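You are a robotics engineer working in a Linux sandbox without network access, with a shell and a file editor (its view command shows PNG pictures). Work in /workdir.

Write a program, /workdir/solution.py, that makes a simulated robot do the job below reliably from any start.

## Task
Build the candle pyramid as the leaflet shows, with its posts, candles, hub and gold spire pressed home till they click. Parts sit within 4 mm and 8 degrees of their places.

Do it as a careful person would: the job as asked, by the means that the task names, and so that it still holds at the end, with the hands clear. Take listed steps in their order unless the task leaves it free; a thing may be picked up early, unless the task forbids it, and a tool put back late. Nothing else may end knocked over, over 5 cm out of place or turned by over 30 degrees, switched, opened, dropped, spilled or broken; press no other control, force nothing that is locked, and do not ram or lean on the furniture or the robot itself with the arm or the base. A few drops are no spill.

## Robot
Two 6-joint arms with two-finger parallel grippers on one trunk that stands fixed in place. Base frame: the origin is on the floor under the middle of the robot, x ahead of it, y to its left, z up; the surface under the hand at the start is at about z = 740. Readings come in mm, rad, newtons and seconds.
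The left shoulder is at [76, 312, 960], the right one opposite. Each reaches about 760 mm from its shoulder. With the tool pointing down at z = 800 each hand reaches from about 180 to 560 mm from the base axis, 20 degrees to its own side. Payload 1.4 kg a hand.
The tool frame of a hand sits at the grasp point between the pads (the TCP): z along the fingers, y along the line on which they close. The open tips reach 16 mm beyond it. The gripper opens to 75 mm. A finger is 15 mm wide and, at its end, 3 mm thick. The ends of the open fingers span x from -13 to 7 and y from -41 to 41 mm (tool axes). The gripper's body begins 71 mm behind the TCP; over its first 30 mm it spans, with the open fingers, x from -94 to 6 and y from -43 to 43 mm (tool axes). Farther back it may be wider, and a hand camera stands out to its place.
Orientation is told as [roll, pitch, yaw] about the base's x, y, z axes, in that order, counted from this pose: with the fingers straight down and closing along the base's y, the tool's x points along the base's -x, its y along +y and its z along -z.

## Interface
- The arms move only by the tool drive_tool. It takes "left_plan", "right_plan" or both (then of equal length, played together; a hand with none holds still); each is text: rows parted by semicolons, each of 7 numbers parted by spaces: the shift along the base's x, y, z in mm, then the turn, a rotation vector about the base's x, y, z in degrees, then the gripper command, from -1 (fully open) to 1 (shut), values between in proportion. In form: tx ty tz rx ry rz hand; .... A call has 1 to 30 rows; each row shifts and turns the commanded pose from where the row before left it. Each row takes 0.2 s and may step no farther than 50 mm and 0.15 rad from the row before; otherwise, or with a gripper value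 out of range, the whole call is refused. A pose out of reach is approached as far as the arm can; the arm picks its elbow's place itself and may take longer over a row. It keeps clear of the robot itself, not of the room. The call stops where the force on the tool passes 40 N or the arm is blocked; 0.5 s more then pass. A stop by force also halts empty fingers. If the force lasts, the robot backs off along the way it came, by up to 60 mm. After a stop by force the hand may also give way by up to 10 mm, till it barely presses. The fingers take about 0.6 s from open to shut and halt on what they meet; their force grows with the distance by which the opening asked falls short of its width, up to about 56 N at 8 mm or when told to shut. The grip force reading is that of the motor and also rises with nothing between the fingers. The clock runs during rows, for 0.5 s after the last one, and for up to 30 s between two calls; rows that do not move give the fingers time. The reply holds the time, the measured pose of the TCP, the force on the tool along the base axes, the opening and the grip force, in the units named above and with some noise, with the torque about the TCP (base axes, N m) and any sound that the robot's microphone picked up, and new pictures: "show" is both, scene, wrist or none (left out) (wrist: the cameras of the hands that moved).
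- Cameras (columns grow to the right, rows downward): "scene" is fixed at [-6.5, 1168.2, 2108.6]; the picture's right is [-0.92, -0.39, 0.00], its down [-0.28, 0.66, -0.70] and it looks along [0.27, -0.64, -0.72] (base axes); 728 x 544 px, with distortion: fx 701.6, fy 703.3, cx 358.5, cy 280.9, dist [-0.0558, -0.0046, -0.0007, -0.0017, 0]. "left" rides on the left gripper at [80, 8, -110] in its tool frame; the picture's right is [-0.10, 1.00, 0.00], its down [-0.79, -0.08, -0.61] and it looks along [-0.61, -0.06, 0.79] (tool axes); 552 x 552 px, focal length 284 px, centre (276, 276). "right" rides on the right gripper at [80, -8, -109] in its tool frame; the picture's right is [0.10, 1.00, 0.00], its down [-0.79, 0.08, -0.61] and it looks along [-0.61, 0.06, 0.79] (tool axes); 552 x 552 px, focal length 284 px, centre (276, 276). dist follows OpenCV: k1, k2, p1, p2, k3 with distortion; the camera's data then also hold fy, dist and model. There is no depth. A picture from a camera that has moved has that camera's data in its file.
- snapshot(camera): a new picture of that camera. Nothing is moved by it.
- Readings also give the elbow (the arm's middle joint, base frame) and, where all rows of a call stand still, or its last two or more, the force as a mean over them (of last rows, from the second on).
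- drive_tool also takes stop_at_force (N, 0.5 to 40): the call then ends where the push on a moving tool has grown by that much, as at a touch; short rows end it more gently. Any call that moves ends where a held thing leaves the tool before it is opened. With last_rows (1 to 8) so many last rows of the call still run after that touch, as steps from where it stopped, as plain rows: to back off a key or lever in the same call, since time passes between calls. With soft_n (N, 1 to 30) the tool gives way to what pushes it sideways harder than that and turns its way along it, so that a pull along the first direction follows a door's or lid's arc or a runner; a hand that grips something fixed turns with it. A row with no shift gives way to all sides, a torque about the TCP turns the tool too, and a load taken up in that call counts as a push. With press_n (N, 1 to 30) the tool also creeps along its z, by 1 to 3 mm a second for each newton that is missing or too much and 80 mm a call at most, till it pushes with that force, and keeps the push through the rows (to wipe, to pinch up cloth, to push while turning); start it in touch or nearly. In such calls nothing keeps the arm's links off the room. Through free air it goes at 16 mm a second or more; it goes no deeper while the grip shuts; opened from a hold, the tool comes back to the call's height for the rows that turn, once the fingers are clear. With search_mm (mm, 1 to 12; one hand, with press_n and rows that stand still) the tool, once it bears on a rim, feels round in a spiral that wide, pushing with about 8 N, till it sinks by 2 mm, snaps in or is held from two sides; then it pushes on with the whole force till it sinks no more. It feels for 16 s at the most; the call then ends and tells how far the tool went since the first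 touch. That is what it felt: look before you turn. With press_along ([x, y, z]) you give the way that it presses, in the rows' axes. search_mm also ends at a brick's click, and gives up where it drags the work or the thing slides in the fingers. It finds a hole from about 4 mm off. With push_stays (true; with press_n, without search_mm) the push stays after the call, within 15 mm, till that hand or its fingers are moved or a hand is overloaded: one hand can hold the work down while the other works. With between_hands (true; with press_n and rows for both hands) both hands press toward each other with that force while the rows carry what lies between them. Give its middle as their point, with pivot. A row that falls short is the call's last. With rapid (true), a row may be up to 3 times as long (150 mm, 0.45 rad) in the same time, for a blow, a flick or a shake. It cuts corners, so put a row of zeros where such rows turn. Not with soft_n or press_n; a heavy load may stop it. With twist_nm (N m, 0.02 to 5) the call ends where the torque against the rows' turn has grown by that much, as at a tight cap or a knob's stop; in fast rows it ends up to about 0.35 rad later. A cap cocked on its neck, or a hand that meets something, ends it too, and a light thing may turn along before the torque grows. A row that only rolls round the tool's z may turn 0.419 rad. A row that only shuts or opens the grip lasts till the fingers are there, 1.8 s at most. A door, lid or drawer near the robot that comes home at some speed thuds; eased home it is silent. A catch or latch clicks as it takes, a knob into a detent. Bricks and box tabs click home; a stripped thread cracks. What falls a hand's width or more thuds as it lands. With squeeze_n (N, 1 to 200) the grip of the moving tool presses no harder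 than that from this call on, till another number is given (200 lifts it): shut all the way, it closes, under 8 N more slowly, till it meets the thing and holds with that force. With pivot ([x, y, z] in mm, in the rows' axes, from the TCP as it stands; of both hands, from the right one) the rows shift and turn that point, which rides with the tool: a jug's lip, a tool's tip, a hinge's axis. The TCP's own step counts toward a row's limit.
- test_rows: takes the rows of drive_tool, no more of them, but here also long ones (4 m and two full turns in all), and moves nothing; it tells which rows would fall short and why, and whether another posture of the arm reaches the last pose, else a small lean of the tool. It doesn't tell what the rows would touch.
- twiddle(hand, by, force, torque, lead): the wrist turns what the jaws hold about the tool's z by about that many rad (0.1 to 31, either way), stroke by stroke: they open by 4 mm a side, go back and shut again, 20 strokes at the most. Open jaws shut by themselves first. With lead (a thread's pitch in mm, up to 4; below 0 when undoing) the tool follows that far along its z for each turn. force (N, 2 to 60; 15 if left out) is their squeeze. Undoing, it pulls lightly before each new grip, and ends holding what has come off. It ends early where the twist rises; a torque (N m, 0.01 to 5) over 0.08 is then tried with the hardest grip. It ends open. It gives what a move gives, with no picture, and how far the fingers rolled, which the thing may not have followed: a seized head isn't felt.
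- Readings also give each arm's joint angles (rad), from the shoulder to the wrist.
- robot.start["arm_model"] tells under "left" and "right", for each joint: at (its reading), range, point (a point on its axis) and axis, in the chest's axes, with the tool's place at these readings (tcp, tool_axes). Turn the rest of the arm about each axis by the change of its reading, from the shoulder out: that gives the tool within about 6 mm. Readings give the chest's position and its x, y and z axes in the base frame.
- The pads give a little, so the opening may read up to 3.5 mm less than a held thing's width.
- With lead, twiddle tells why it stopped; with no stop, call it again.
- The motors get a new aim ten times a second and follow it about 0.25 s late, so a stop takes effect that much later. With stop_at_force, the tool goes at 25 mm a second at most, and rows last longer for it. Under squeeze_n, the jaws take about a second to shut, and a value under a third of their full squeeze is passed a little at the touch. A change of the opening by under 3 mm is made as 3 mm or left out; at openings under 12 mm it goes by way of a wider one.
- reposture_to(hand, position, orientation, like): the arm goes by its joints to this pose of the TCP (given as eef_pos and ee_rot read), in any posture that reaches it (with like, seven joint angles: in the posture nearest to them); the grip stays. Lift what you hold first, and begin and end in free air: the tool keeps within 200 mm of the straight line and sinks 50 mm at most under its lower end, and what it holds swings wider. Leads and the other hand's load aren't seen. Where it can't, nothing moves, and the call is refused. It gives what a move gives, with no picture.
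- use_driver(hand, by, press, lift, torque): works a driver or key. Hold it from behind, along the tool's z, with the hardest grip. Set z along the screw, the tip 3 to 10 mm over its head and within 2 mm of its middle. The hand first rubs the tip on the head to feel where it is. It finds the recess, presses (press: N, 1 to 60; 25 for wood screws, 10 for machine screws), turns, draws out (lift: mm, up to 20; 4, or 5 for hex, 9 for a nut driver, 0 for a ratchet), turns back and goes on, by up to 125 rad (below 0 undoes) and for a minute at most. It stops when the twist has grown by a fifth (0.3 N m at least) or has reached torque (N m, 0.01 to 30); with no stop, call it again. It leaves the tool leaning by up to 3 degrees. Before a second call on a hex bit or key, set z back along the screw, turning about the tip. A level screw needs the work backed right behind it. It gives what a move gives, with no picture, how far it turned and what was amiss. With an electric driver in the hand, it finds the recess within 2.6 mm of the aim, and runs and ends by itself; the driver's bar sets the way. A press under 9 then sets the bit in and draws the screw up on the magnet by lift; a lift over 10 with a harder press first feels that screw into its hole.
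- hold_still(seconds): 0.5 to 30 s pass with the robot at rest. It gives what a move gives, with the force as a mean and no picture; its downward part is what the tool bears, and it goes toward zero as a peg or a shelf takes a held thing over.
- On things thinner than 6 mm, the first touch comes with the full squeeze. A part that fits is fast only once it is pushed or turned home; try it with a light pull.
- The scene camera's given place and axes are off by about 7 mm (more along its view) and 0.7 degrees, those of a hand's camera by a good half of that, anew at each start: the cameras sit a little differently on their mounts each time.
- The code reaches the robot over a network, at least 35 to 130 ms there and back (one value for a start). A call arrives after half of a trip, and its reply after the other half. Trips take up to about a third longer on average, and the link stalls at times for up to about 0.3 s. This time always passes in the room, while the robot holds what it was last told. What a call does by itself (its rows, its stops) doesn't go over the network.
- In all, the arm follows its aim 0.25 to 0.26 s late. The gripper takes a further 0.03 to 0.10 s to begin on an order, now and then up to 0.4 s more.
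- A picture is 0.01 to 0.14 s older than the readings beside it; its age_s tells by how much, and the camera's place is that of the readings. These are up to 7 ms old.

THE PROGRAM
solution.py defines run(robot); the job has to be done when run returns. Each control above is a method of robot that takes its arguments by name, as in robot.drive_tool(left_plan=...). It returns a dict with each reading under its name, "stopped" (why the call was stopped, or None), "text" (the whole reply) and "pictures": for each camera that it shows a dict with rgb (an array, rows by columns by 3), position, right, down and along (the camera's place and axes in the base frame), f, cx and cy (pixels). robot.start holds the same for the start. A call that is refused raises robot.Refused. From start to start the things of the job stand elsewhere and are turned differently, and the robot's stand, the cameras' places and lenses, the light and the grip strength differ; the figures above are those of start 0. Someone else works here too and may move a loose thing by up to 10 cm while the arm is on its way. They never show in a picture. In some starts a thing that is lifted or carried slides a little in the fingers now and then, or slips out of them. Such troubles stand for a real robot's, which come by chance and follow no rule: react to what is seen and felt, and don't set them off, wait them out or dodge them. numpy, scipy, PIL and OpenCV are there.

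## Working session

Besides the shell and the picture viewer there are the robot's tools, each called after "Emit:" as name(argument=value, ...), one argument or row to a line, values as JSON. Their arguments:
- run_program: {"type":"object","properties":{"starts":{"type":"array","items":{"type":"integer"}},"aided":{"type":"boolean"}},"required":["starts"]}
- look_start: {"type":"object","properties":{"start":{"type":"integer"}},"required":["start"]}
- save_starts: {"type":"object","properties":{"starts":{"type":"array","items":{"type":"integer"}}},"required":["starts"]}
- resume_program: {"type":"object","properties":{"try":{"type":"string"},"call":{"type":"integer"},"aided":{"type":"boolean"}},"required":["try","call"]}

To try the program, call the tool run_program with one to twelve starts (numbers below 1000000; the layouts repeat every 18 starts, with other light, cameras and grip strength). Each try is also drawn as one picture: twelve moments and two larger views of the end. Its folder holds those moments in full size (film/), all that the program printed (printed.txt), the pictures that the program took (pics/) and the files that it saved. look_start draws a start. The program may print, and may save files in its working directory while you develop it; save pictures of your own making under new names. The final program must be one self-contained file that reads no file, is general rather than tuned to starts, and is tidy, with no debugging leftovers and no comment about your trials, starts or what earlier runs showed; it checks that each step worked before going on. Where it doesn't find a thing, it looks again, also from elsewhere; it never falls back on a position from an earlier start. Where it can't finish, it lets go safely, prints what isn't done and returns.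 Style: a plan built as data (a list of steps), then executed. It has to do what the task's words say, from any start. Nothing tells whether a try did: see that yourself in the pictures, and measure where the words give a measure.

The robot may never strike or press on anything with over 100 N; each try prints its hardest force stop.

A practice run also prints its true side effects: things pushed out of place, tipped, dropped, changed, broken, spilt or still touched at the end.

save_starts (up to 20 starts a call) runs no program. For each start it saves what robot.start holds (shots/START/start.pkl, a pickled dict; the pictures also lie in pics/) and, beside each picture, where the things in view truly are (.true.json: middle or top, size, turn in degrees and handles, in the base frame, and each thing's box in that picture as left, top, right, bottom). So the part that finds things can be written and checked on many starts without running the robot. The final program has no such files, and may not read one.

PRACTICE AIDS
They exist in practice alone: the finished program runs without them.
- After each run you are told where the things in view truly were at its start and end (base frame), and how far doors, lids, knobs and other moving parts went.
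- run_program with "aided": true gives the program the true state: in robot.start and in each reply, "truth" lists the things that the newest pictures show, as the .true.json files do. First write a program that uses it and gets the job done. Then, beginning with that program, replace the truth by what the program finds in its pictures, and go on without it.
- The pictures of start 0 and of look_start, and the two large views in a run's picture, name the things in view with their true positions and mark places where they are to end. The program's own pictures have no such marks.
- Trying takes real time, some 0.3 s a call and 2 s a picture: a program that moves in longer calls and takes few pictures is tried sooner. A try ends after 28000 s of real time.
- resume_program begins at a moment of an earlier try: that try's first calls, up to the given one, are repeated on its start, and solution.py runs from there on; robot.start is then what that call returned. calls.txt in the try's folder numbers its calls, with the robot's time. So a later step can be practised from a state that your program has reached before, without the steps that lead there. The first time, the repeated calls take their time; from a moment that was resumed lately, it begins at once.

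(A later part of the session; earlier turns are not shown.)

```bash
cd /workdir && wc -l src/*.py tmp/dev.py && cat mk.sh && cat src/00_head.py src/10_solid.py src/15_colours.py
```

```text
   97 src/00_head.py
  100 src/10_solid.py
   19 src/15_colours.py
  101 src/20_shapes.py
  147 src/30_view.py
  111 src/40_arm.py
  191 src/50_world.py
   58 src/55_find.py
  133 src/60_sight.py
  161 src/65_moves.py
   71 src/70_grips.py
  260 src/80_build.py
   23 src/90_plan.py
  109 tmp/dev.py
 1581 total
#!/bin/bash
# mk.sh N : development build that does N steps
cd /workdir; cat src/*.py tmp/dev.py > solution.py; echo "STEPS = ${1:-99}" >> solution.py; python -m py_compile solution.py; rm -rf __pycache__
"""Builds the candle pyramid of the leaflet with two arms.

Every part is a small solid model that is fitted to the edges in the hand cameras' pictures. One
Kalman filter holds the places of all parts and the errors of both arms. The job is the list PLAN:
each step finds its part, picks it, sets it in its seat and checks that it sits.
Lengths are in mm, angles in rad unless a name says otherwise, poses are 4 x 4 matrices.
"""
import cv2
import numpy as np
from scipy.spatial import ConvexHull, cKDTree

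TABLE = 740.0
UP = np.array([0.0, 0.0, 1.0])
DEG = np.pi / 180
HANDS = ("left", "right")
OTHER_HAND = {"left": "right", "right": "left"}


# ---------------------------------------------------------------- poses

def turn(vector):
    return cv2.Rodrigues(np.asarray(vector, float))[0]


def turn_vector(R):
    skew = np.array([R[2, 1] - R[1, 2], R[0, 2] - R[2, 0], R[1, 0] - R[0, 1]]) / 2
    sine, cosine = np.linalg.norm(skew), (np.trace(R) - 1) / 2
    if sine < 1e-6:
        return skew if cosine > 0 else cv2.Rodrigues(np.array(R))[0].ravel()
    return skew * np.arctan2(sine, cosine) / sine


def pose(position=(0, 0, 0), R=None):
    T = np.eye(4)
    T[:3, 3] = position
    if R is not None:
        T[:3, :3] = R
    return T


def at(x, y, z, yaw=0.0):
    return pose((x, y, z), turn(UP * yaw))


def inverse(T):
    return pose(-T[:3, :3].T @ T[:3, 3], T[:3, :3].T)


def carry(T, points):
    return np.asarray(points, float) @ T[:3, :3].T + T[:3, 3]


def shifted(T, shift):
    return pose(T[:3, 3] + shift, T[:3, :3])


def nudge(six):
    """The pose of a small shift (first three) and turn (last three)."""
    return pose(six[:3], turn(six[3:]))


def gap_between(A, B):
    """Shift and turn from pose A to pose B, in the base frame's axes."""
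    return np.r_[B[:3, 3] - A[:3, 3], turn_vector(B[:3, :3] @ A[:3, :3].T)]


def moved(T, six):
    return pose(T[:3, 3] + six[:3], turn(six[3:]) @ T[:3, :3])


def adjoint(T):
    """Takes a small shift and turn, told in the frame T, to the frame that T is told in."""
    R = T[:3, :3]
    return np.block([[R, np.cross(T[:3, 3], R.T).T], [np.zeros((3, 3)), R]])


def tool_at(position, pitch, yaw=0.0, roll=0.0):
    """A tool pose; with no pitch the fingers point down, with a negative one forward."""
    return pose(position, turn(UP * yaw) @ turn((0, pitch, 0)) @ turn((roll, 0, 0)) @ np.diag([-1.0, 1.0, -1.0]))


def heading(T):
    return np.arctan2(T[1, 0], T[0, 0])


def wrap(angle, period=2 * np.pi):
    return (angle + period / 2) % period - period / 2


def ring(radius, count, first=0.0):
    angles = first + 2 * np.pi * np.arange(count) / count
    return radius * np.c_[np.cos(angles), np.sin(angles)]


def unit(vectors):
    return vectors / np.maximum(np.linalg.norm(vectors, axis=-1, keepdims=True), 1e-9)


# ---------------------------------------------------------------- solid models

ROOM, CLOTH, WALNUT, CHERRY, MAPLE, BRASS, RED, GREEN, WHITE, HOLE, STEEL, GRIPPER = range(12)
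FACES = 26


class Solid:
    """Convex pieces that rays are cast at, with points along the edges that may show in a picture."""

    def __init__(self):
        self.planes, self.corners, self.materials = [], [], []
        self.points, self.tangents, self.cones, self.skin = [], [], [], []

    def piece(self, material, corners):
        corners = np.asarray(corners, float)
        hull = ConvexHull(corners)
        planes = np.unique(hull.equations.round(5), axis=0)
        self.skin += list(corners[hull.simplices])
        self.planes.append(planes[np.arange(FACES) % len(planes)])
        low, high = corners.min(0), corners.max(0)
        self.corners.append([np.where([k & 1, k & 2, k & 4], high, low) for k in range(8)])
        self.materials.append(material)
        return self

    def line(self, a, b):
        a, b = np.asarray(a, float), np.asarray(b, float)
        length = np.linalg.norm(b - a)
        count = int(max(2, round(length / (2.5 if length < 40 else 5))))
        self.points += [a + (b - a) * (k + 0.5) / count for k in range(count)]
        self.tangents += [(b - a) / length] * count

    def slab(self, material, bottom, top):
        """A convex body between two like outlines."""
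        self.piece(material, np.vstack([bottom, top]))
        for k in range(len(bottom)):
            self.line(bottom[k - 1], bottom[k])
            self.line(top[k - 1], top[k])
            if np.linalg.norm(np.subtract(top[k], bottom[k])) > 4:
                self.line(bottom[k], top[k])
        return self

    def prism(self, material, outline, low, high, place=np.eye(4)):
        bottom, top = (carry(place, np.c_[outline, [z] * len(outline)]) for z in (low, high))
        return self.slab(material, bottom, top)

    def block(self, material, x, y, z, place=np.eye(4)):
        outline = [(x[0], y[0]), (x[1], y[0]), (x[1], y[1]), (x[0], y[1])]
        return self.prism(material, outline, z[0], z[1], place)

    def lathe(self, material, profile, centre=(0, 0)):
        """A turned body; the profile lists (height, radius) from below."""
        middle = np.r_[centre, 0.0]
        for (z0, r0), (z1, r1) in zip(profile, profile[1:]):
            if z1 <= z0:
                continue
            sides = 24 if max(r0, r1) > 14 else 12
            rims = [np.c_[ring(r * (1 + 3.3 / sides ** 2), sides), [z] * sides] for z, r in ((z0, r0), (z1, r1))]
            self.piece(material, np.vstack(rims) + middle)
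            count = int(max(1, round((z1 - z0) / 2.5)))
            if z1 - z0 > 1.4:
                self.cones += [(*centre, z0 + (z1 - z0) * s, r0 + (r1 - r0) * s, (r1 - r0) / (z1 - z0))
                               for s in (np.arange(count) + 0.5) / count]
        for z, r in profile:
            around = ring(1.0, int(np.clip(2.4 * r, 10, 64)))
            self.points += list(middle + np.c_[r * around, [z] * len(around)])
            self.tangents += list(np.c_[-around[:, 1], around[:, 0], 0 * around[:, 0]])
        return self

    def hole(self, radius, height, centre=(0, 0)):
        return self.lathe(HOLE, [(height - 0.1, radius), (height + 0.05, radius)], centre)

    def done(self, grain=3.0):
        """Packs the lists, and covers the surface with points about a grain apart."""
        for name in ("planes", "corners", "materials", "points", "tangents", "cones"):
            setattr(self, name, np.array(getattr(self, name)))
        skin = []
        for a, b, c in self.skin:
            count = int(max(np.linalg.norm([b - a, c - b, a - c], axis=1)) / grain * 1.5) + 1
            high, low = np.tril_indices(count + 1)
            skin.append(a + np.outer(high / count, b - a) + np.outer(low / count, c - b))
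        skin = np.vstack(skin)
        self.skin = skin[np.unique((skin // grain) @ (1, 1e3, 1e6), return_index=True)[1]]
        return self

    def edges(self, eye):
        """Points and directions of the sharp edges and of the outlines as seen from the eye."""
        if not len(self.cones):
            return self.points, self.tangents
        x, y, z, r, slope = self.cones.T
        toward = np.arctan2(eye[1] - y, eye[0] - x)
        cosine = (r + slope * (eye[2] - z)) / np.hypot(eye[0] - x, eye[1] - y)
        points, tangents = [self.points], [self.tangents]
        for side in (1, -1):
            angle = toward + side * np.arccos(np.clip(cosine, -1, 1))
            c, s, shows = np.cos(angle), np.sin(angle), np.abs(cosine) < 1
            points.append(np.c_[x + r * c, y + r * s, z][shows])
            tangents.append(unit(np.c_[slope * c, slope * s, np.ones_like(c)])[shows])
        return np.vstack(points), np.vstack(tangents)



# For each material: weight, mean and spread of its usual (redness, yellowness, brightness) in light and shade.
COLOURS = {
    ROOM: [(0.6, (0.04, 0.02, -0.3), (0.08, 0.08, 0.6)), (0.4, (0.25, 0.27, -0.2), (0.25, 0.25, 0.6))],
    CLOTH: [(0.9, (0.0, 0.0, -0.05), (0.03, 0.035, 0.27)), (0.12, (0.2, 0.2, -0.2), (0.35, 0.35, 0.7))],
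    WALNUT: [(0.5, (0.31, 0.22, -0.35), (0.05, 0.06, 0.2)), (0.45, (0.37, 0.29, -0.8), (0.06, 0.07, 0.45)),
             (0.08, (0.13, 0.07, 0.0), (0.07, 0.06, 0.35))],
    CHERRY: [(0.6, (0.44, 0.38, -0.25), (0.05, 0.07, 0.2)), (0.4, (0.52, 0.5, -0.9), (0.07, 0.09, 0.35))],
    MAPLE: [(0.5, (0.16, 0.28, 0.19), (0.05, 0.06, 0.18)), (0.45, (0.28, 0.39, -0.35), (0.06, 0.07, 0.27)),
            (0.05, (0.08, 0.12, 0.45), (0.05, 0.06, 0.15))],
    BRASS: [(0.55, (0.35, 0.81, -0.4), (0.1, 0.2, 0.38)), (0.45, (0.59, 1.44, -1.2), (0.11, 0.26, 0.35))],
    RED: [(0.5, (0.85, 0.09, -0.6), (0.24, 0.06, 0.4)), (0.5, (1.23, 0.17, -1.04), (0.1, 0.08, 0.26))],
    GREEN: [(1.0, (-0.42, 0.48, -0.89), (0.08, 0.09, 0.27))],
    WHITE: [(0.75, (0.07, 0.05, 0.39), (0.03, 0.04, 0.15)), (0.25, (0.09, 0.1, -0.2), (0.04, 0.05, 0.3))],
    HOLE: [(0.7, (0.4, 0.3, -1.75), (0.18, 0.18, 0.45)), (0.3, (1.38, 0.12, -2.0), (0.25, 0.1, 0.35))],
    STEEL: [(0.5, (0.12, 0.08, -0.2), (0.08, 0.08, 0.45)), (0.5, (0.37, 0.35, -0.86), (0.08, 0.13, 0.25))],
    GRIPPER: [(0.65, (0.09, 0.06, -1.04), (0.05, 0.05, 0.28)), (0.35, (0.06, 0.03, -0.4), (0.04, 0.05, 0.5))],
}
```

```bash
cd /workdir && cat src/20_shapes.py src/30_view.py
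```

```text
# ---------------------------------------------------------------- the kit

BASE_TOP, WASHER_TOP, DISC_TOP, POST_TOP, SHAFT_TOP, HUB_TOP = 19.4, 21.8, 7.6, 126.2, 149.7, 23.6
HOLES, CUPS, PEGS = ring(66.2, 3), ring(88.0, 3, 60 * DEG), ring(31.0, 3, 60 * DEG)
SLOT = 20.0


def base_solid():
    solid = Solid().prism(WALNUT, ring(115, 6), 0, BASE_TOP)
    for hole, cup in zip(HOLES, CUPS):
        solid.hole(4.1, BASE_TOP, hole)
        solid.lathe(BRASS, [(BASE_TOP, 16.3), (21.2, 16.3), (21.2, 10.3), (32.5, 10.3)], cup)
    return solid.lathe(BRASS, [(BASE_TOP, 8), (WASHER_TOP, 8)]).lathe(STEEL, [(WASHER_TOP, 2.5), (62, 2.5), (64, 1)])


def turntable_solid():
    solid = Solid().lathe(WHITE, [(0, 46), (DISC_TOP, 46)])
    for peg in PEGS:
        solid.lathe(MAPLE, [(DISC_TOP, 2.3), (13.7, 2.3), (14.7, 1.3)], peg)
    return solid.lathe(MAPLE, [(DISC_TOP, 8.9), (51.5, 8.9), (57.8, 6.1), (SHAFT_TOP, 6.1), (SHAFT_TOP, 3.9),
                               (161, 3.9), (162, 2.9)])


def crown_solid():
    solid = Solid()
    outline = [(0, 0), (11.7, -20.2), (69.7, -11.7), (78.2, -5.4), (78.2, 5.4), (69.7, 11.7), (11.7, 20.2)]
    for k, hole in enumerate(HOLES):
        solid.prism(WALNUT, outline, 0, 10, at(0, 0, 0, k * 120 * DEG)).hole(3.8, 10, hole)
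    return solid.hole(7.4, 10)


def hub_solid():
    solid = Solid().lathe(RED, [(0, 28.6), (HUB_TOP, 28.6)]).lathe(MAPLE, [(HUB_TOP, 2.9), (31, 2.9), (32, 1.9)])
    for k in range(6):
        solid.block(HOLE, (SLOT - 5.2, SLOT + 5.2), (-2.7, 2.7), (HUB_TOP - 0.1, HUB_TOP + 0.05), at(0, 0, 0, k * 60 * DEG))
    return solid


def vane_solid():
    blade = [(11.8, -6), (70.4, -21.2), (81.8, -12.3), (81.8, 12.3), (70.4, 21.2), (11.8, 6)]
    solid = Solid().block(MAPLE, (-9.2, 12.3), (-4.8, 4.8), (0, 15.6)).block(MAPLE, (-4.5, 4.5), (-2, 2), (-18, 0))
    return solid.prism(MAPLE, blade, -0.9, 0.9, pose((0, 0, 9.9), turn((34 * DEG, 0, 0))))


def finger_solid(side):
    """A finger, by its cross sections: place along the tool, far and near edge, inner and outer face."""
    sections = [(16, -3.7, 6.5, 0, 2.8), (4, -14.8, 6.5, 0, 4.9), (-12, -29.2, 7, 0.8, 7.5), (-32, -46.7, 7, 1.9, 16),
                (-48, -52, 6.5, 1.5, 20), (-60, -94, 7, 2, 24), (-68, -94, 7, 2, 24)]
    rims = [np.array([(far, inner, z), (near, inner, z), (near, outer, z),
                      (far, inner + max(2, (outer - inner) * (0.6 if z > -50 else 1)), z)]) * (1, side, 1)
            for z, far, near, inner, outer in sections]
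    solid = Solid()
    for k, pair in enumerate(zip(rims, rims[1:])):
        solid.slab(GRIPPER, *pair) if k < 3 else solid.piece(GRIPPER, np.vstack(pair))
    return solid


FINGERS = [finger_solid(side).done(4) for side in (1, -1)]
PALM = Solid().block(GRIPPER, (-80, 7), (-43, 43), (-88, -62)).lathe(GRIPPER, [(-260, 36), (-88, 30)], (-44, 0)).done(9)
CAMERA = Solid().block(GRIPPER, (66, 108), (-24, 24), (-142, -98)).block(GRIPPER, (0, 70), (-14, 14), (-142, -112)).done(8)


class Kind:
    """A kind of thing.

    period: the turn about its axis after which it looks the same (0: any turn)
    holds: where the fingertips may lie on it, as (forward, height), the best first
    width: across the fingers; headings: from how many sides it can be gripped
    depth: how far it sinks into its seat; click: whether it is pressed home there
    """

    def __init__(self, name, solid, period=0.0, holds=(), width=0.0, headings=36, depth=0.0, click=False):
        self.name, self.solid, self.period = name, solid.done(), period * DEG
        self.holds, self.width, self.headings, self.depth, self.click = holds, width, headings, depth, click


BASE = Kind("base", base_solid(), 120)
POST_RACK = Kind("post rack", Solid().block(CHERRY, (-51.9, 51.9), (-80, 80), (0, 17.9)), 360)
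VANE_RACK = Kind("vane rack", Solid().block(CHERRY, (-22.1, 46.3), (-137.7, 137.7), (0, 22.9)), 360)
TURNTABLE = Kind("turntable", turntable_solid(), 120, [(0, 85), (0, 100), (0, 120)], 12, depth=42)
FIR = Kind("fir", Solid().lathe(MAPLE, [(0, 10.1), (9.8, 10.1)]).lathe(
    GREEN, [(9.8, 11.9), (22.8, 7.1), (22.8, 10.1), (35.8, 5), (35.8, 7.7), (54, 0.6)]), 0, [(0, 4.5)], 24, depth=7)
TOADSTOOL = Kind("toadstool", Solid().lathe(MAPLE, [(0, 10.1), (9.6, 10.1)]).lathe(WHITE, [(9.6, 7), (27.6, 5.6)]).lathe(
    RED, [(27.6, 12.5), (32.6, 11.3), (37.7, 7.8), (41, 1)]), 0, [(0, 17)], 25, depth=7)
POST = Kind("post", Solid().lathe(MAPLE, [
    (-10, 2.6), (-9, 3.6), (0, 3.6), (0, 9), (16.7, 9), (23.3, 6.2), (49, 7.6), (99, 6.1), (108.7, 7.4), (POST_TOP, 7.4),
    (POST_TOP, 3), (136, 3), (137, 2)]), 0, [(0, 55), (0, 72), (0, 102)], 15, depth=10, click=True)
CANDLE = Kind("candle", Solid().lathe(RED, [(0, 6.8), (63.7, 6.8), (70, 3)]), 0, [(0, 32), (0, 44)], 13.6,
              depth=11, click=True)
CROWN = Kind("crown plate", crown_solid(), 120, [(42, 2.5)], 32, 3, depth=11)
HUB = Kind("hub", hub_solid(), 60, [(0, 5)], 57, depth=12, click=True)
VANE = Kind("vane", vane_solid(), 360, [(3, 3.5)], 9.6, 1, depth=18)
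SPIRE = Kind("spire", Solid().lathe(BRASS, [
    (0, 7.6), (10.4, 7.6), (15, 4.4), (22, 7.6), (27.7, 7.9), (32.2, 5.2), (34.6, 2.9), (48.7, 1)]), 0, [(0, 19)], 15.6,
    depth=8, click=True)

RACKS = {POST_RACK: [(POST, at(30, y, 17.9)) for y in (-55, 0, 55)] + [(CANDLE, at(-30, y, 6)) for y in (-55, 0, 55)],
         VANE_RACK: [(VANE, at(0, 46 * k - 115, 23.6)) for k in range(6)]}
LOOSE = [BASE, VANE_RACK, POST_RACK, CROWN, TURNTABLE, HUB, FIR, FIR, TOADSTOOL, SPIRE]

# ---------------------------------------------------------------- pictures

def colour_space(rgb, cloth):
    """Redness, yellowness and brightness, each as a logarithm and relative to the table cloth."""
    r, g, b = np.moveaxis(np.log((rgb + 10.0) / (cloth + 10.0), dtype=np.float32), -1, 0)
    return np.stack([r - g, g - b, (r + 2 * g + b) / 4], -1)


def likeness(colours, material):
    """The density of these colours on things of that material."""
    total = 0.0
    for weight, mean, width in COLOURS[material]:
        z = (colours - np.float32(mean)) / np.float32(width)
        total = total + float(weight / np.prod(width) / 14) * (1 + np.einsum("...i,...i", z, z) / 6) ** -4.5
    return total


class View:
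    """A picture and the lens that took it. The camera's pose is passed in, as it is refined."""

    def __init__(self, picture):
        self.rgb = picture["rgb"].astype(np.float32)
        self.focal = np.array([picture["f"], picture.get("fy", picture["f"])])
        self.centre = np.array([picture["cx"], picture["cy"]]) - 0.5
        self.bend = picture.get("dist", (0.0, 0.0))[:2]
        self.size = np.array(self.rgb.shape[1::-1])
        u, _, vt = np.linalg.svd(np.c_[picture["right"], picture["down"], picture["along"]])
        self.pose = pose(picture["position"], u @ vt)
        self.cloth = np.array([135.0, 145.0, 150.0], np.float32)
        self.layout = []

    def project(self, points):
        local = (points - self.pose[:3, 3]) @ self.pose[:3, :3]
        flat = local[..., :2] / np.maximum(local[..., 2:], 1.0)
        if self.bend[0]:
            r2 = np.minimum((flat ** 2).sum(-1, keepdims=True), 1.5)
            flat = flat * (1 + self.bend[0] * r2 + self.bend[1] * r2 ** 2)
        return flat * self.focal + self.centre, local[..., 2]

    def inside(self, pixels, margin=2):
        return ((pixels > margin) & (pixels < self.size - 1 - margin)).all(-1)

    def rays(self, pixels):
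        flat = (pixels - self.centre) / self.focal
        return np.c_[flat, np.ones(len(flat))] @ self.pose[:3, :3].T

    def sample(self, pixels):
        pixels = pixels.astype(np.float32)
        return cv2.remap(self.rgb, pixels[..., 0], pixels[..., 1], cv2.INTER_CUBIC, borderMode=cv2.BORDER_REPLICATE).clip(0)

    def arrange(self, solids):
        """Notes where each piece of these (solid, pose) pairs falls in the picture."""
        self.layout = []
        for solid, T in solids:
            pixels, depth = self.project(carry(T, solid.corners))
            low, high = pixels.min(1), pixels.max(1)
            shows = (depth.max(1) > 5) & (high > 0).all(1) & (low < self.size).all(1)
            if shows.any():
                eye = carry(inverse(T), self.pose[:3, 3])
                planes = solid.planes[shows]
                heights = planes[..., :3] @ eye + planes[..., 3]
                normals = planes[..., :3] @ T[:3, :3].T
                self.layout.append((low[shows], high[shows], normals, heights, solid.materials[shows]))
        self.layout = [np.concatenate(column).astype(np.float32) for column in zip(*self.layout)]

    def cast(self, pixels):
        """Depth and material of what the model shows at these pixels."""
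        rays, eye = self.rays(pixels), self.pose[:3, 3]
        depth = np.where(rays[:, 2] < -1e-3, (TABLE - eye[2]) / np.minimum(rays[:, 2], -1e-3), 1e5)
        spot = eye + rays * depth[:, None]
        on_cloth = (np.abs(spot[:, 0] - 480) < 190) & (np.abs(spot[:, 1]) < 560)
        material = np.where(on_cloth, CLOTH, ROOM)
        if self.layout:
            low, high, normals, heights, materials = self.layout
            u, v = pixels[:, :1], pixels[:, 1:]
            ray, piece = np.nonzero((u > low[:, 0]) & (u < high[:, 0]) & (v > low[:, 1]) & (v < high[:, 1]))
            slope = np.einsum("nkj,nj->nk", normals[piece], rays[ray].astype(np.float32))
            crossing = -heights[piece] / np.where(np.abs(slope) < 1e-7, 1e-7, slope)
            enter = np.where(slope <= -1e-7, crossing, 0).max(1)
            leave = np.where(slope > -1e-7, crossing, np.inf).min(1)
            hits = np.flatnonzero((enter < leave) & (enter < depth[ray]))
            hits = hits[np.argsort(-enter[hits])]
            depth[ray[hits]], material[ray[hits]] = enter[hits], materials[piece[hits]]
        return depth, material

    def balance(self):
        """Takes the cloth's colour from where the model shows bare table."""
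        grid = np.mgrid[8:self.size[0] - 8:14, 8:self.size[1] - 8:14].reshape(2, -1).T
        colours = self.rgb[grid[:, 1], grid[:, 0]][self.cast(grid.astype(float))[1] == CLOTH]
        colours = colours[(colours[:, 2] > 0.92 * colours[:, 0]) & (colours[:, 1] > 70) & (colours[:, 2] < 235)]
        if len(colours) > 20:
            self.cloth = np.median(colours, 0)

    def outline(self, solid, T):
        """The solid's visible edge points, their pixels and normals, and the materials on both sides."""
        points, tangents = solid.edges(carry(inverse(T), self.pose[:3, 3]))
        points, tangents = carry(T, points), tangents @ T[:3, :3].T
        pixels, depth = self.project(points)
        along = self.project(points + tangents)[0] - pixels
        keep = self.inside(pixels, 4) & (depth > 20) & (np.linalg.norm(along, axis=1) * depth > 0.2 * self.focal[0])
        keep = np.flatnonzero(keep)
        keep = keep[np.unique((pixels[keep] // 2.5) @ (1, 1000), return_index=True)[1]]
        points, pixels, depth, normals = points[keep], pixels[keep], depth[keep], unit(along[keep])[:, ::-1] * (1, -1)
        near, material = self.cast(np.vstack([pixels + k * normals for k in (-0.6, 0.6, -2.2, 2.2)]))
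        near, material = near.reshape(4, -1), material.reshape(4, -1)
        nearest = np.minimum(near[0], near[1])
        keep = (np.abs(nearest - depth) < 2.5 + 0.012 * depth) & (material[0] != material[1])
        keep &= (material[0] == material[2]) & (material[1] == material[3])
        return points[keep], pixels[keep], normals[keep], material[:2, keep].T

    def edge_scores(self, pixels, normals, materials, reach):
        """How much each spot along each normal, in half pixels, looks like the expected edge."""
        offsets = np.arange(-reach - 3, reach + 3.1, 0.5)
        line = pixels[:, None] + offsets[:, None] * normals[:, None]
        aside = 0.7 * normals[:, None, ::-1] * (1, -1)
        rgb = (self.sample(line + aside) + self.sample(line - aside)) / 2
        colours = colour_space(rgb, self.cloth)
        like = np.empty((2,) + colours.shape[:2], np.float32)
        for side in (0, 1):
            for material in np.unique(materials[:, side]):
                rows = materials[:, side] == material
                like[side, rows] = likeness(colours[rows], material)
        share = like / (like.sum(0) + 0.01)
        count = len(offsets) - 12
        before = sum(share[0, :, k:k + count] for k in (0, 1, 2, 3)) / 4
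        after = sum(share[1, :, k:k + count] for k in (9, 10, 11, 12)) / 4
        step = np.linalg.norm(rgb[:, 2:] - rgb[:, :-2], axis=-1)
        left, middle, right = (step[:, k:k + count] for k in (4, 5, 6))
        crest = (middle >= left) & (middle > right)
        exact = offsets[6:-6] + 0.25 * (right - left) / np.maximum(2 * middle - left - right, 1e-3) * crest
        return exact, crest * before * after * middle / (middle + 10)

    def edge_jacobian(self, points, normals):
        """Pixels that each edge point goes along its normal for a mm along each base axis."""
        local = (points - self.pose[:3, 3]) @ self.pose[:3, :3]
        scaled = normals * self.focal / local[:, 2:]
        return np.c_[scaled, -(scaled * local[:, :2]).sum(1) / local[:, 2]] @ self.pose[:3, :3].T


def pick_edges(offsets, scores, expected, spread):
    """For each line the likeliest edge near the expected offset, and how far to trust it."""
    odds = scores / (1 + ((offsets - expected[:, None]) / spread[:, None]) ** 2 / 3) ** 2
    best = odds.argmax(1)
    rows = np.arange(len(best))
    return offsets[rows, best], odds[rows, best] / (odds.sum(1) + 0.08)
```

```bash
cd /workdir && cat src/40_arm.py src/50_world.py src/55_find.py
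```

```text
# ---------------------------------------------------------------- arms

JOINTS = [0, 1, 3, 4, 5, 6]
UPRIGHT = np.array([0, 0, 90, 0, 90, 0]) * DEG
STIFFNESS = np.array([80, 80, 80, 14, 10, 10]) * 1e3            # N mm per rad
TRAIL = np.array([[4, 17, 13, 8, 9, 8], [-4, -12, -10, -13, -9, -8]]) * 1e-3   # reading less command, going down and up
OPENING = 75.0
DRIFT = np.repeat([0.8, 0.2 * DEG], 3)
ARM_ERRORS = np.concatenate([DRIFT, [0.012] * 6, [0.06] * 3, [7] * 3, [0.01] * 3, [0.002] * 6])


class Arm:
    """An arm's kinematics and readings, and how far its tool truly lies from where it is read.

    That error is a sum of: a drift, joint offsets, turns of the tool about the wrist's axes,
    a shift and a turn in the base frame, and the play in each joint.
    """

    def __init__(self, name, start):
        model, chest = start["arm_model"][name], np.array(start["chest position"])
        self.name = name
        self.zero, self.limits = np.array(model["at"])[JOINTS], np.array(model["range"])[JOINTS]
        self.pivots, self.axes = np.array(model["point"])[JOINTS] + chest, unit(np.array(model["axis"])[JOINTS])
        u, _, vt = np.linalg.svd(np.array(model["tool_axes"]).T)
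        self.zero_tool = pose(model["tcp"] + chest, u @ vt)
        tool, jacobian, (foot, shoulder, elbow, wrist, swivel, roll) = self.forward(UPRIGHT)
        self.signs = np.sign(jacobian[3:].sum(0))
        self.foot, self.shoulder = foot[:2], complex(shoulder[0] - foot[0], shoulder[2])
        self.upper, self.fore = complex(*(elbow - shoulder)[::2]), complex(*(wrist - elbow)[::2])
        self.link = swivel[0] - wrist[0]
        self.hand = carry(inverse(tool), (swivel[0], roll[1], roll[2]))
        self.errors, self.states = np.zeros(len(ARM_ERRORS)), None
        self.play, self.trail = np.zeros(6), TRAIL.copy()
        self.opening, self.load = OPENING, None
        self.read = self.angles = None
        self.take(start)
        self.command = self.angles - self.trail.mean(0)

    def forward(self, angles):
        """The tool's pose, its Jacobian and the joints' places."""
        T, pivots, axes = np.eye(4), [], []
        for pivot, axis, angle in zip(self.pivots, self.axes, angles - self.zero):
            pivots.append(carry(T, pivot))
            axes.append(T[:3, :3] @ axis)
            R = turn(axis * angle)
            T = T @ pose(pivot - R @ pivot, R)
        T = T @ self.zero_tool
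        return T, np.vstack([np.cross(axes, T[:3, 3] - pivots).T, np.transpose(axes)]), pivots

    def solve(self, T):
        """Joint angles for one or many tool poses; the elbow is straight where they are too far."""
        x, z = T[..., :3, 0], T[..., :3, 2]
        centre = T[..., :3, 3] + T[..., :3, :3] @ self.hand
        out = centre[..., 0] - self.foot[0] + 1j * (centre[..., 1] - self.foot[1])
        along, side = ((v[..., 0] + 1j * v[..., 1]) / out * abs(out) for v in (z, x))
        link = along.real + 1j * z[..., 2]
        link = link / np.maximum(abs(link), 1e-9)
        reach = abs(out) + 1j * centre[..., 2] - self.link * link - self.shoulder
        a, b = abs(self.upper), abs(self.fore)
        bend = np.arccos(np.clip((abs(reach) ** 2 - a * a - b * b) / (2 * a * b), -1, 1))
        upper = np.angle(reach) - np.angle(a + b * np.exp(-1j * bend))
        shoulder = np.angle(self.upper) - upper
        elbow = np.angle(self.fore) - (upper - bend) - shoulder
        swivel = np.arcsin(np.clip(along.imag, -1, 1))
        level = (side.real + 1j * x[..., 2]) / link
        roll = np.arctan2(side.imag * np.cos(swivel) - level.real * np.sin(swivel), -level.imag)
        wrist = wrap(-np.angle(link) - shoulder - elbow)
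        return UPRIGHT + self.signs * np.stack([np.angle(out), shoulder, elbow, wrist, swivel, roll], -1)

    def slack(self, angles):
        """How far the nearest joint is from its stop, or the elbow from being too straight to steer."""
        stops = np.minimum(angles - self.limits[:, 0], self.limits[:, 1] - angles).min(-1)
        return np.minimum(stops, (angles[..., 2] - 0.75) / 2)

    def take(self, reply):
        """Notes the readings, and returns how far the joints have moved."""
        roll, pitch, yaw = reply[self.name + "_ee_rot"]
        self.read = tool_at(reply[self.name + "_eef_pos"], pitch, yaw, roll)
        self.gap = reply[self.name + "_finger_gap"]
        self.force = np.array(reply.get(self.name + "_mean force", reply[self.name + "_ft_force"]))
        angles = self.solve(self.read)
        change = angles - (angles if self.angles is None else self.angles)
        self.angles, self.play = angles, np.clip(self.play + change * (abs(change) > 0.002) / 0.005, -1, 1)
        self.effects = self.error_effects(angles)
        return np.linalg.norm(change)

    def error_effects(self, angles):
        jacobian = self.forward(angles)[1]
        turns = np.vstack([np.zeros((3, 3)), jacobian[3:, 3:]])
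        return np.hstack([np.eye(6), jacobian, turns, np.eye(6), jacobian * self.play])

    def pose(self):
        return moved(self.read, self.effects @ self.errors)

    def twist(self, size):
        H = np.zeros((6, size))
        H[:, self.states] = adjoint(pose(self.pose()[:3, 3])) @ self.effects
        return H

    def angles_for(self, T):
        """The joint readings at which the tool truly has this pose."""
        angles = self.solve(moved(T, -self.effects @ self.errors))
        for _ in range(2):
            angles = self.solve(moved(T, -self.error_effects(angles) @ self.errors))
        return angles

    def pose_at(self, angles):
        return moved(self.forward(angles)[0], self.error_effects(angles) @ self.errors)



# ---------------------------------------------------------------- what is known of the world

def spread(shift, tilt, height=None, spin=None):
    """Standard deviations of a pose: mm sideways and in height, degrees of tilt and of spin."""
    return np.array([shift, shift, shift if height is None else height,
                     tilt * DEG, tilt * DEG, (tilt if spin is None else spin) * DEG])


JITTER = spread(0.15, 0.15)         # by how much one picture misjudges a part, however many edges it shows
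EDGE_NOISE = 0.6                    # pixels


class Body:
    """A solid with a pose on its parent: an arm, another body, or the room."""

    def __init__(self, solid, parent=None, local=np.eye(4), kind=None):
        self.solid, self.parent, self.local, self.kind = solid, parent, local, kind
        self.states, self.seat, self.found = None, None, parent is not None

    def pose(self):
        return self.local if self.parent is None else self.parent.pose() @ self.local

    def chain(self):
        """This body and the bodies that it rests on."""
        return [self] + (self.parent.chain() if isinstance(self.parent, Body) else [])

    def twist(self, size):
        """The small motion of this body, about the base frame's origin, for each error in the filter."""
        H = np.zeros((6, size)) if self.parent is None else self.parent.twist(size)
        if self.states is not None:
            T = self.pose()
            H[:, self.states] += adjoint(pose(T[:3, 3], T[:3, :3] @ self.local[:3, :3].T))
        return H


class World:
    """The places of all parts and the errors of the arms and their cameras, with their joint covariance."""

    def __init__(self, start):
        self.covariance = np.zeros((0, 0))
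        self.arms = {name: Arm(name, start) for name in HANDS}
        self.bodies, self.kit = [], []
        for name, arm in self.arms.items():
            arm.states = self.grow(ARM_ERRORS)
            arm.camera = self.add(Body(None, arm, inverse(arm.read) @ View(start["pictures"][name]).pose))
            self.loosen(arm.camera, spread(3.5, 0.4))
            arm.fingers = [Body(finger, arm) for finger in FINGERS]
            arm.palm = Body(PALM, arm)
        self.take(start)
        for kind in LOOSE:
            thing = self.add(Body(kind.solid, kind=kind))
            self.kit.append(thing)
            for member, local in RACKS.get(kind, ()):
                self.kit.append(self.add(Body(member.solid, thing, local, member)))
                self.loosen(self.kit[-1], spread(0.4, 1.5, 0.3))

    @property
    def parts(self):
        return [body for body in self.kit if body.chain()[-1].found]

    def all(self, kind):
        return [body for body in self.kit if body.kind is kind]

    def family(self, body):
        return [other for other in self.kit if body in other.chain()]

    def grow(self, deviations):
        size = len(self.covariance)
        self.covariance = np.pad(self.covariance, (0, len(deviations)))
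        self.covariance[size:, size:] = np.diag(np.square(deviations))
        return slice(size, len(self.covariance))

    def add(self, body):
        body.states = self.grow(np.zeros(6))
        self.bodies.append(body)
        return body

    def loosen(self, body, deviations, about=None):
        """Makes a body's pose less certain; it may turn about a point of its parent."""
        A = adjoint(pose((0, 0, 0) if about is None else about - body.local[:3, 3]))
        self.covariance[body.states, body.states] += A @ np.diag(deviations ** 2) @ A.T

    def put(self, body, parent, T, deviations, twist=None):
        """The body is now at about the pose T and rides on this parent.

        What was known of its place is forgotten, unless the twist tells with which errors it goes.
        """
        size = len(self.covariance)
        body.parent, body.local, body.found = parent, T if parent is None else inverse(parent.pose()) @ T, True
        link = np.eye(size)
        link[body.states] = 0
        if twist is not None:
            frame = pose(T[:3, 3], T[:3, :3] @ body.local[:3, :3].T)
            link[body.states] = adjoint(inverse(frame)) @ (twist - (0 if parent is None else parent.twist(size)))
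        self.covariance = link @ self.covariance @ link.T
        self.loosen(body, deviations)

    def hand_over(self, body, parent, deviations):
        self.put(body, parent, body.pose(), deviations, body.twist(len(self.covariance)))

    def put_as_seen(self, body, T, view):
        """Puts a body on the table where a picture shows it, and so with that camera's errors."""
        ray, follow = T[:3, 3] - view.pose[:3, 3], np.diag([1.0, 1, 1, 0, 0, 1])
        follow[:3, :3] -= np.outer(ray, UP) / ray[2]
        twist = adjoint(pose(T[:3, 3])) @ follow @ adjoint(pose(-T[:3, 3])) @ view.arm.camera.twist(len(self.covariance))
        lies = T[2, 2] < 0.9
        self.put(body, None, T, spread(5, 4 if lies else 0.05, 1 if lies else 0.05, 6), twist)

    def take(self, reply):
        for arm in self.arms.values():
            way = arm.take(reply)
            if way > 0.003:
                drift, keep = slice(arm.states.start, arm.states.start + 6), np.exp(-0.02 - way / 0.6)
                arm.errors[:6] *= keep
                self.covariance[drift] *= keep
                self.covariance[:, drift] *= keep
                self.covariance[drift, drift] += np.diag(DRIFT ** 2) * (1 - keep ** 2) * (1 if arm.angles[2] > 0.9 else 25)
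            for side, finger in zip((1, -1), arm.fingers):
                finger.local = at(0, side * arm.gap / 2, 0)

    def save(self):
        places = [(body.parent, body.local, body.found) for body in self.bodies]
        return self.covariance.copy(), [arm.errors.copy() for arm in self.arms.values()], places

    def restore(self, saved):
        self.covariance = saved[0].copy()
        for arm, errors in zip(self.arms.values(), saved[1]):
            arm.errors = errors.copy()
        for body, place in zip(self.bodies, saved[2]):
            body.parent, body.local, body.found = place

    def correct(self, change):
        for arm in self.arms.values():
            arm.errors = arm.errors + change[arm.states]
        for body in self.bodies:
            if change[body.states].any():
                body.local = moved(body.local, change[body.states])

    def arrange(self, view):
        grippers = [body for arm in self.arms.values() for body in arm.fingers + [arm.palm]]
        view.pose = view.arm.camera.pose()
        view.arrange([(body.solid, body.pose()) for body in self.parts + grippers])

    def fit(self, view, bodies):
        """Refines everything by the edges of these bodies in the picture. Returns how well each one matches."""
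        size = len(self.covariance)
        total, quality, doubt = np.zeros(size), {}, None
        for narrowing in (1, 0.35, 0.1, 0):
            self.arrange(view)
            view.balance()
            camera = view.arm.camera.twist(size)
            seen, H, lines = [], [], []
            for body in bodies:
                T = body.pose()
                points, pixels, normals, materials = view.outline(body.solid, T)
                if len(points) >= 10:
                    slope = view.edge_jacobian(points, normals)
                    seen.append(body)
                    H.append(adjoint(pose(-T[:3, 3])) @ (body.twist(size) - camera))
                    lines.append((np.c_[slope, np.cross(points - T[:3, 3], slope)], pixels, normals, materials))
            if not seen:
                return {}
            H = np.vstack(H)
            doubt = H @ self.covariance @ H.T + np.diag(np.tile(JITTER ** 2, len(seen)))
            blocks = [slice(6 * k, 6 * k + 6) for k in range(len(seen))]
            edges = []
            for block, (J, pixels, normals, materials) in zip(blocks, lines):
                blur = np.clip(narrowing * np.sqrt(np.einsum("ni,ij,nj", J, doubt[block, block], J) / len(J)), 0.8, 22)
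                edges.append((J, blur, *view.edge_scores(pixels, normals, materials, round(2.5 * blur) + 3 + round(4 * narrowing))))
            shift = np.zeros(len(H))
            for cooling in np.geomspace(1.5, 0.25, 6):
                information, pull = np.zeros_like(doubt), np.zeros(len(H))
                for body, block, (J, blur, offsets, scores) in zip(seen, blocks, edges):
                    width = max(cooling * (blur + 2 * narrowing), EDGE_NOISE)
                    found, trust = pick_edges(offsets, scores, J @ shift[block], np.full(len(J), width))
                    weighted = J.T * trust / width ** 2 / max(1, len(J) / 40) ** 0.5
                    information[block, block], pull[block] = weighted @ J, weighted @ found
                    quality[body] = trust.mean(), len(J)
                gain = np.linalg.inv(np.eye(len(H)) + information @ doubt)
                step = gain @ (pull + information @ H @ total)
                shift = doubt @ step - H @ total
            change = self.covariance @ H.T @ step - total
            self.correct(change)
            total += change
        spill = self.covariance @ H.T
        self.covariance -= spill @ gain @ information @ spill.T
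        self.covariance = (self.covariance + self.covariance.T) / 2
        self.arrange(view)
        return {body: quality[body] for body in seen}


def unexplained(view):
    """At every second pixel, how much likelier its colour is on each material than on what the model shows."""
    rgb = cv2.GaussianBlur(view.rgb, (0, 0), 0.6)[::2, ::2]
    colours = colour_space(rgb, view.cloth)
    pixels = np.mgrid[0:view.size[0]:2, 0:view.size[1]:2].T.astype(float)
    shown = np.hstack([view.cast(row.reshape(-1, 2))[1] for row in np.array_split(pixels, 8)]).reshape(rgb.shape[:2])
    shown[shown == ROOM] = CLOTH
    like = {material: likeness(colours, material) + 0.03 for material in range(CLOTH, GRIPPER + 1)}
    near = {material: cv2.dilate(np.uint8(shown == material), np.ones((5, 5))) for material in np.unique(shown)}
    known = np.max([like[material] * near[material] for material in near], 0)
    hidden = near.get(GRIPPER, 0)
    return {material: np.float32(np.clip(np.log(like[material] / known), -2, 2) * (1 - hidden)) for material in like}


def candidates(view, gains, solids, rests):
    """Poses on the table at which these (solid, pose) pairs would explain the picture, the best first."""
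    eye, layout = view.pose[:3, 3], view.layout
    materials = np.concatenate([solid.materials for solid, _ in solids])
    skin = np.vstack([carry(T, solid.skin[::7]) for solid, T in solids])
    promise = np.max([gains[material] for material in set(materials) - {HOLE, STEEL}], 0)

    def on_table(pixels, height):
        rays = view.rays(pixels)
        return eye + rays * ((TABLE + height - eye[2]) / np.minimum(rays[:, 2:], -0.15))

    height = np.mean([carry(rest, skin)[:, 2].mean() for rest in rests])
    spots = on_table(2.0 * np.argwhere(cv2.erode(promise, np.ones((2, 2))) > 1)[:, ::-1], height)
    spots = spots[(abs(spots[:, 0] - 480) < 290) & (abs(spots[:, 1]) < 640)]
    cell = max(40, np.ptp(skin, axis=0).max() / 2.5)
    _, members, counts = np.unique(spots[:, :2] // cell, axis=0, return_inverse=True, return_counts=True)
    found = []
    for index in np.flatnonzero(counts >= 5):
        spot = spots[members == index].mean(0)
        for rest in rests:
            T = shifted(rest, np.r_[spot[:2] - carry(rest, skin)[:, :2].mean(0), TABLE])
            pixels, depth = view.project(carry(T, skin))
            if depth.min() < 60:
                continue
            low, high = np.int32(pixels.min(0) // 2 - 5), np.int32(pixels.max(0) // 2 + 6)
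            view.arrange([(solid, T @ local) for solid, local in solids])
            grid = np.mgrid[low[0]:high[0], low[1]:high[1]].T
            shown = view.cast(2.0 * grid.reshape(-1, 2))[1].reshape(grid.shape[:2])
            body = np.uint8(shown > CLOTH)
            rim = cv2.dilate(body, np.ones((5, 5))) - cv2.dilate(body, np.ones((3, 3)))
            play = int(0.4 * cell * view.focal[0] / depth.mean()) + 2
            size, corner = tuple(high - low + 2 * play), np.float32([[1, 0, play - low[0]], [0, 1, play - low[1]]])
            layers = [(gains[material], shown == material) for material in np.unique(shown[body > 0])]
            layers.append((-promise.clip(0) * float(min(2, 0.7 * body.sum() / max(rim.sum(), 1))), rim))
            score = sum(cv2.matchTemplate(cv2.warpAffine(gain, corner, size), np.float32(mask), cv2.TM_CCORR)
                        for gain, mask in layers) / max(body.sum(), 12)
            _, best, _, place = cv2.minMaxLoc(score)
            middle = pixels.mean(0, keepdims=True)
            shift = on_table(middle + 2 * (np.array(place) - play), height) - on_table(middle, height)
            found.append((best, shifted(T, shift[0])))
    view.layout = layout
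    return sorted((pair for pair in found if pair[0] > 0.35), key=lambda pair: -pair[0])
```

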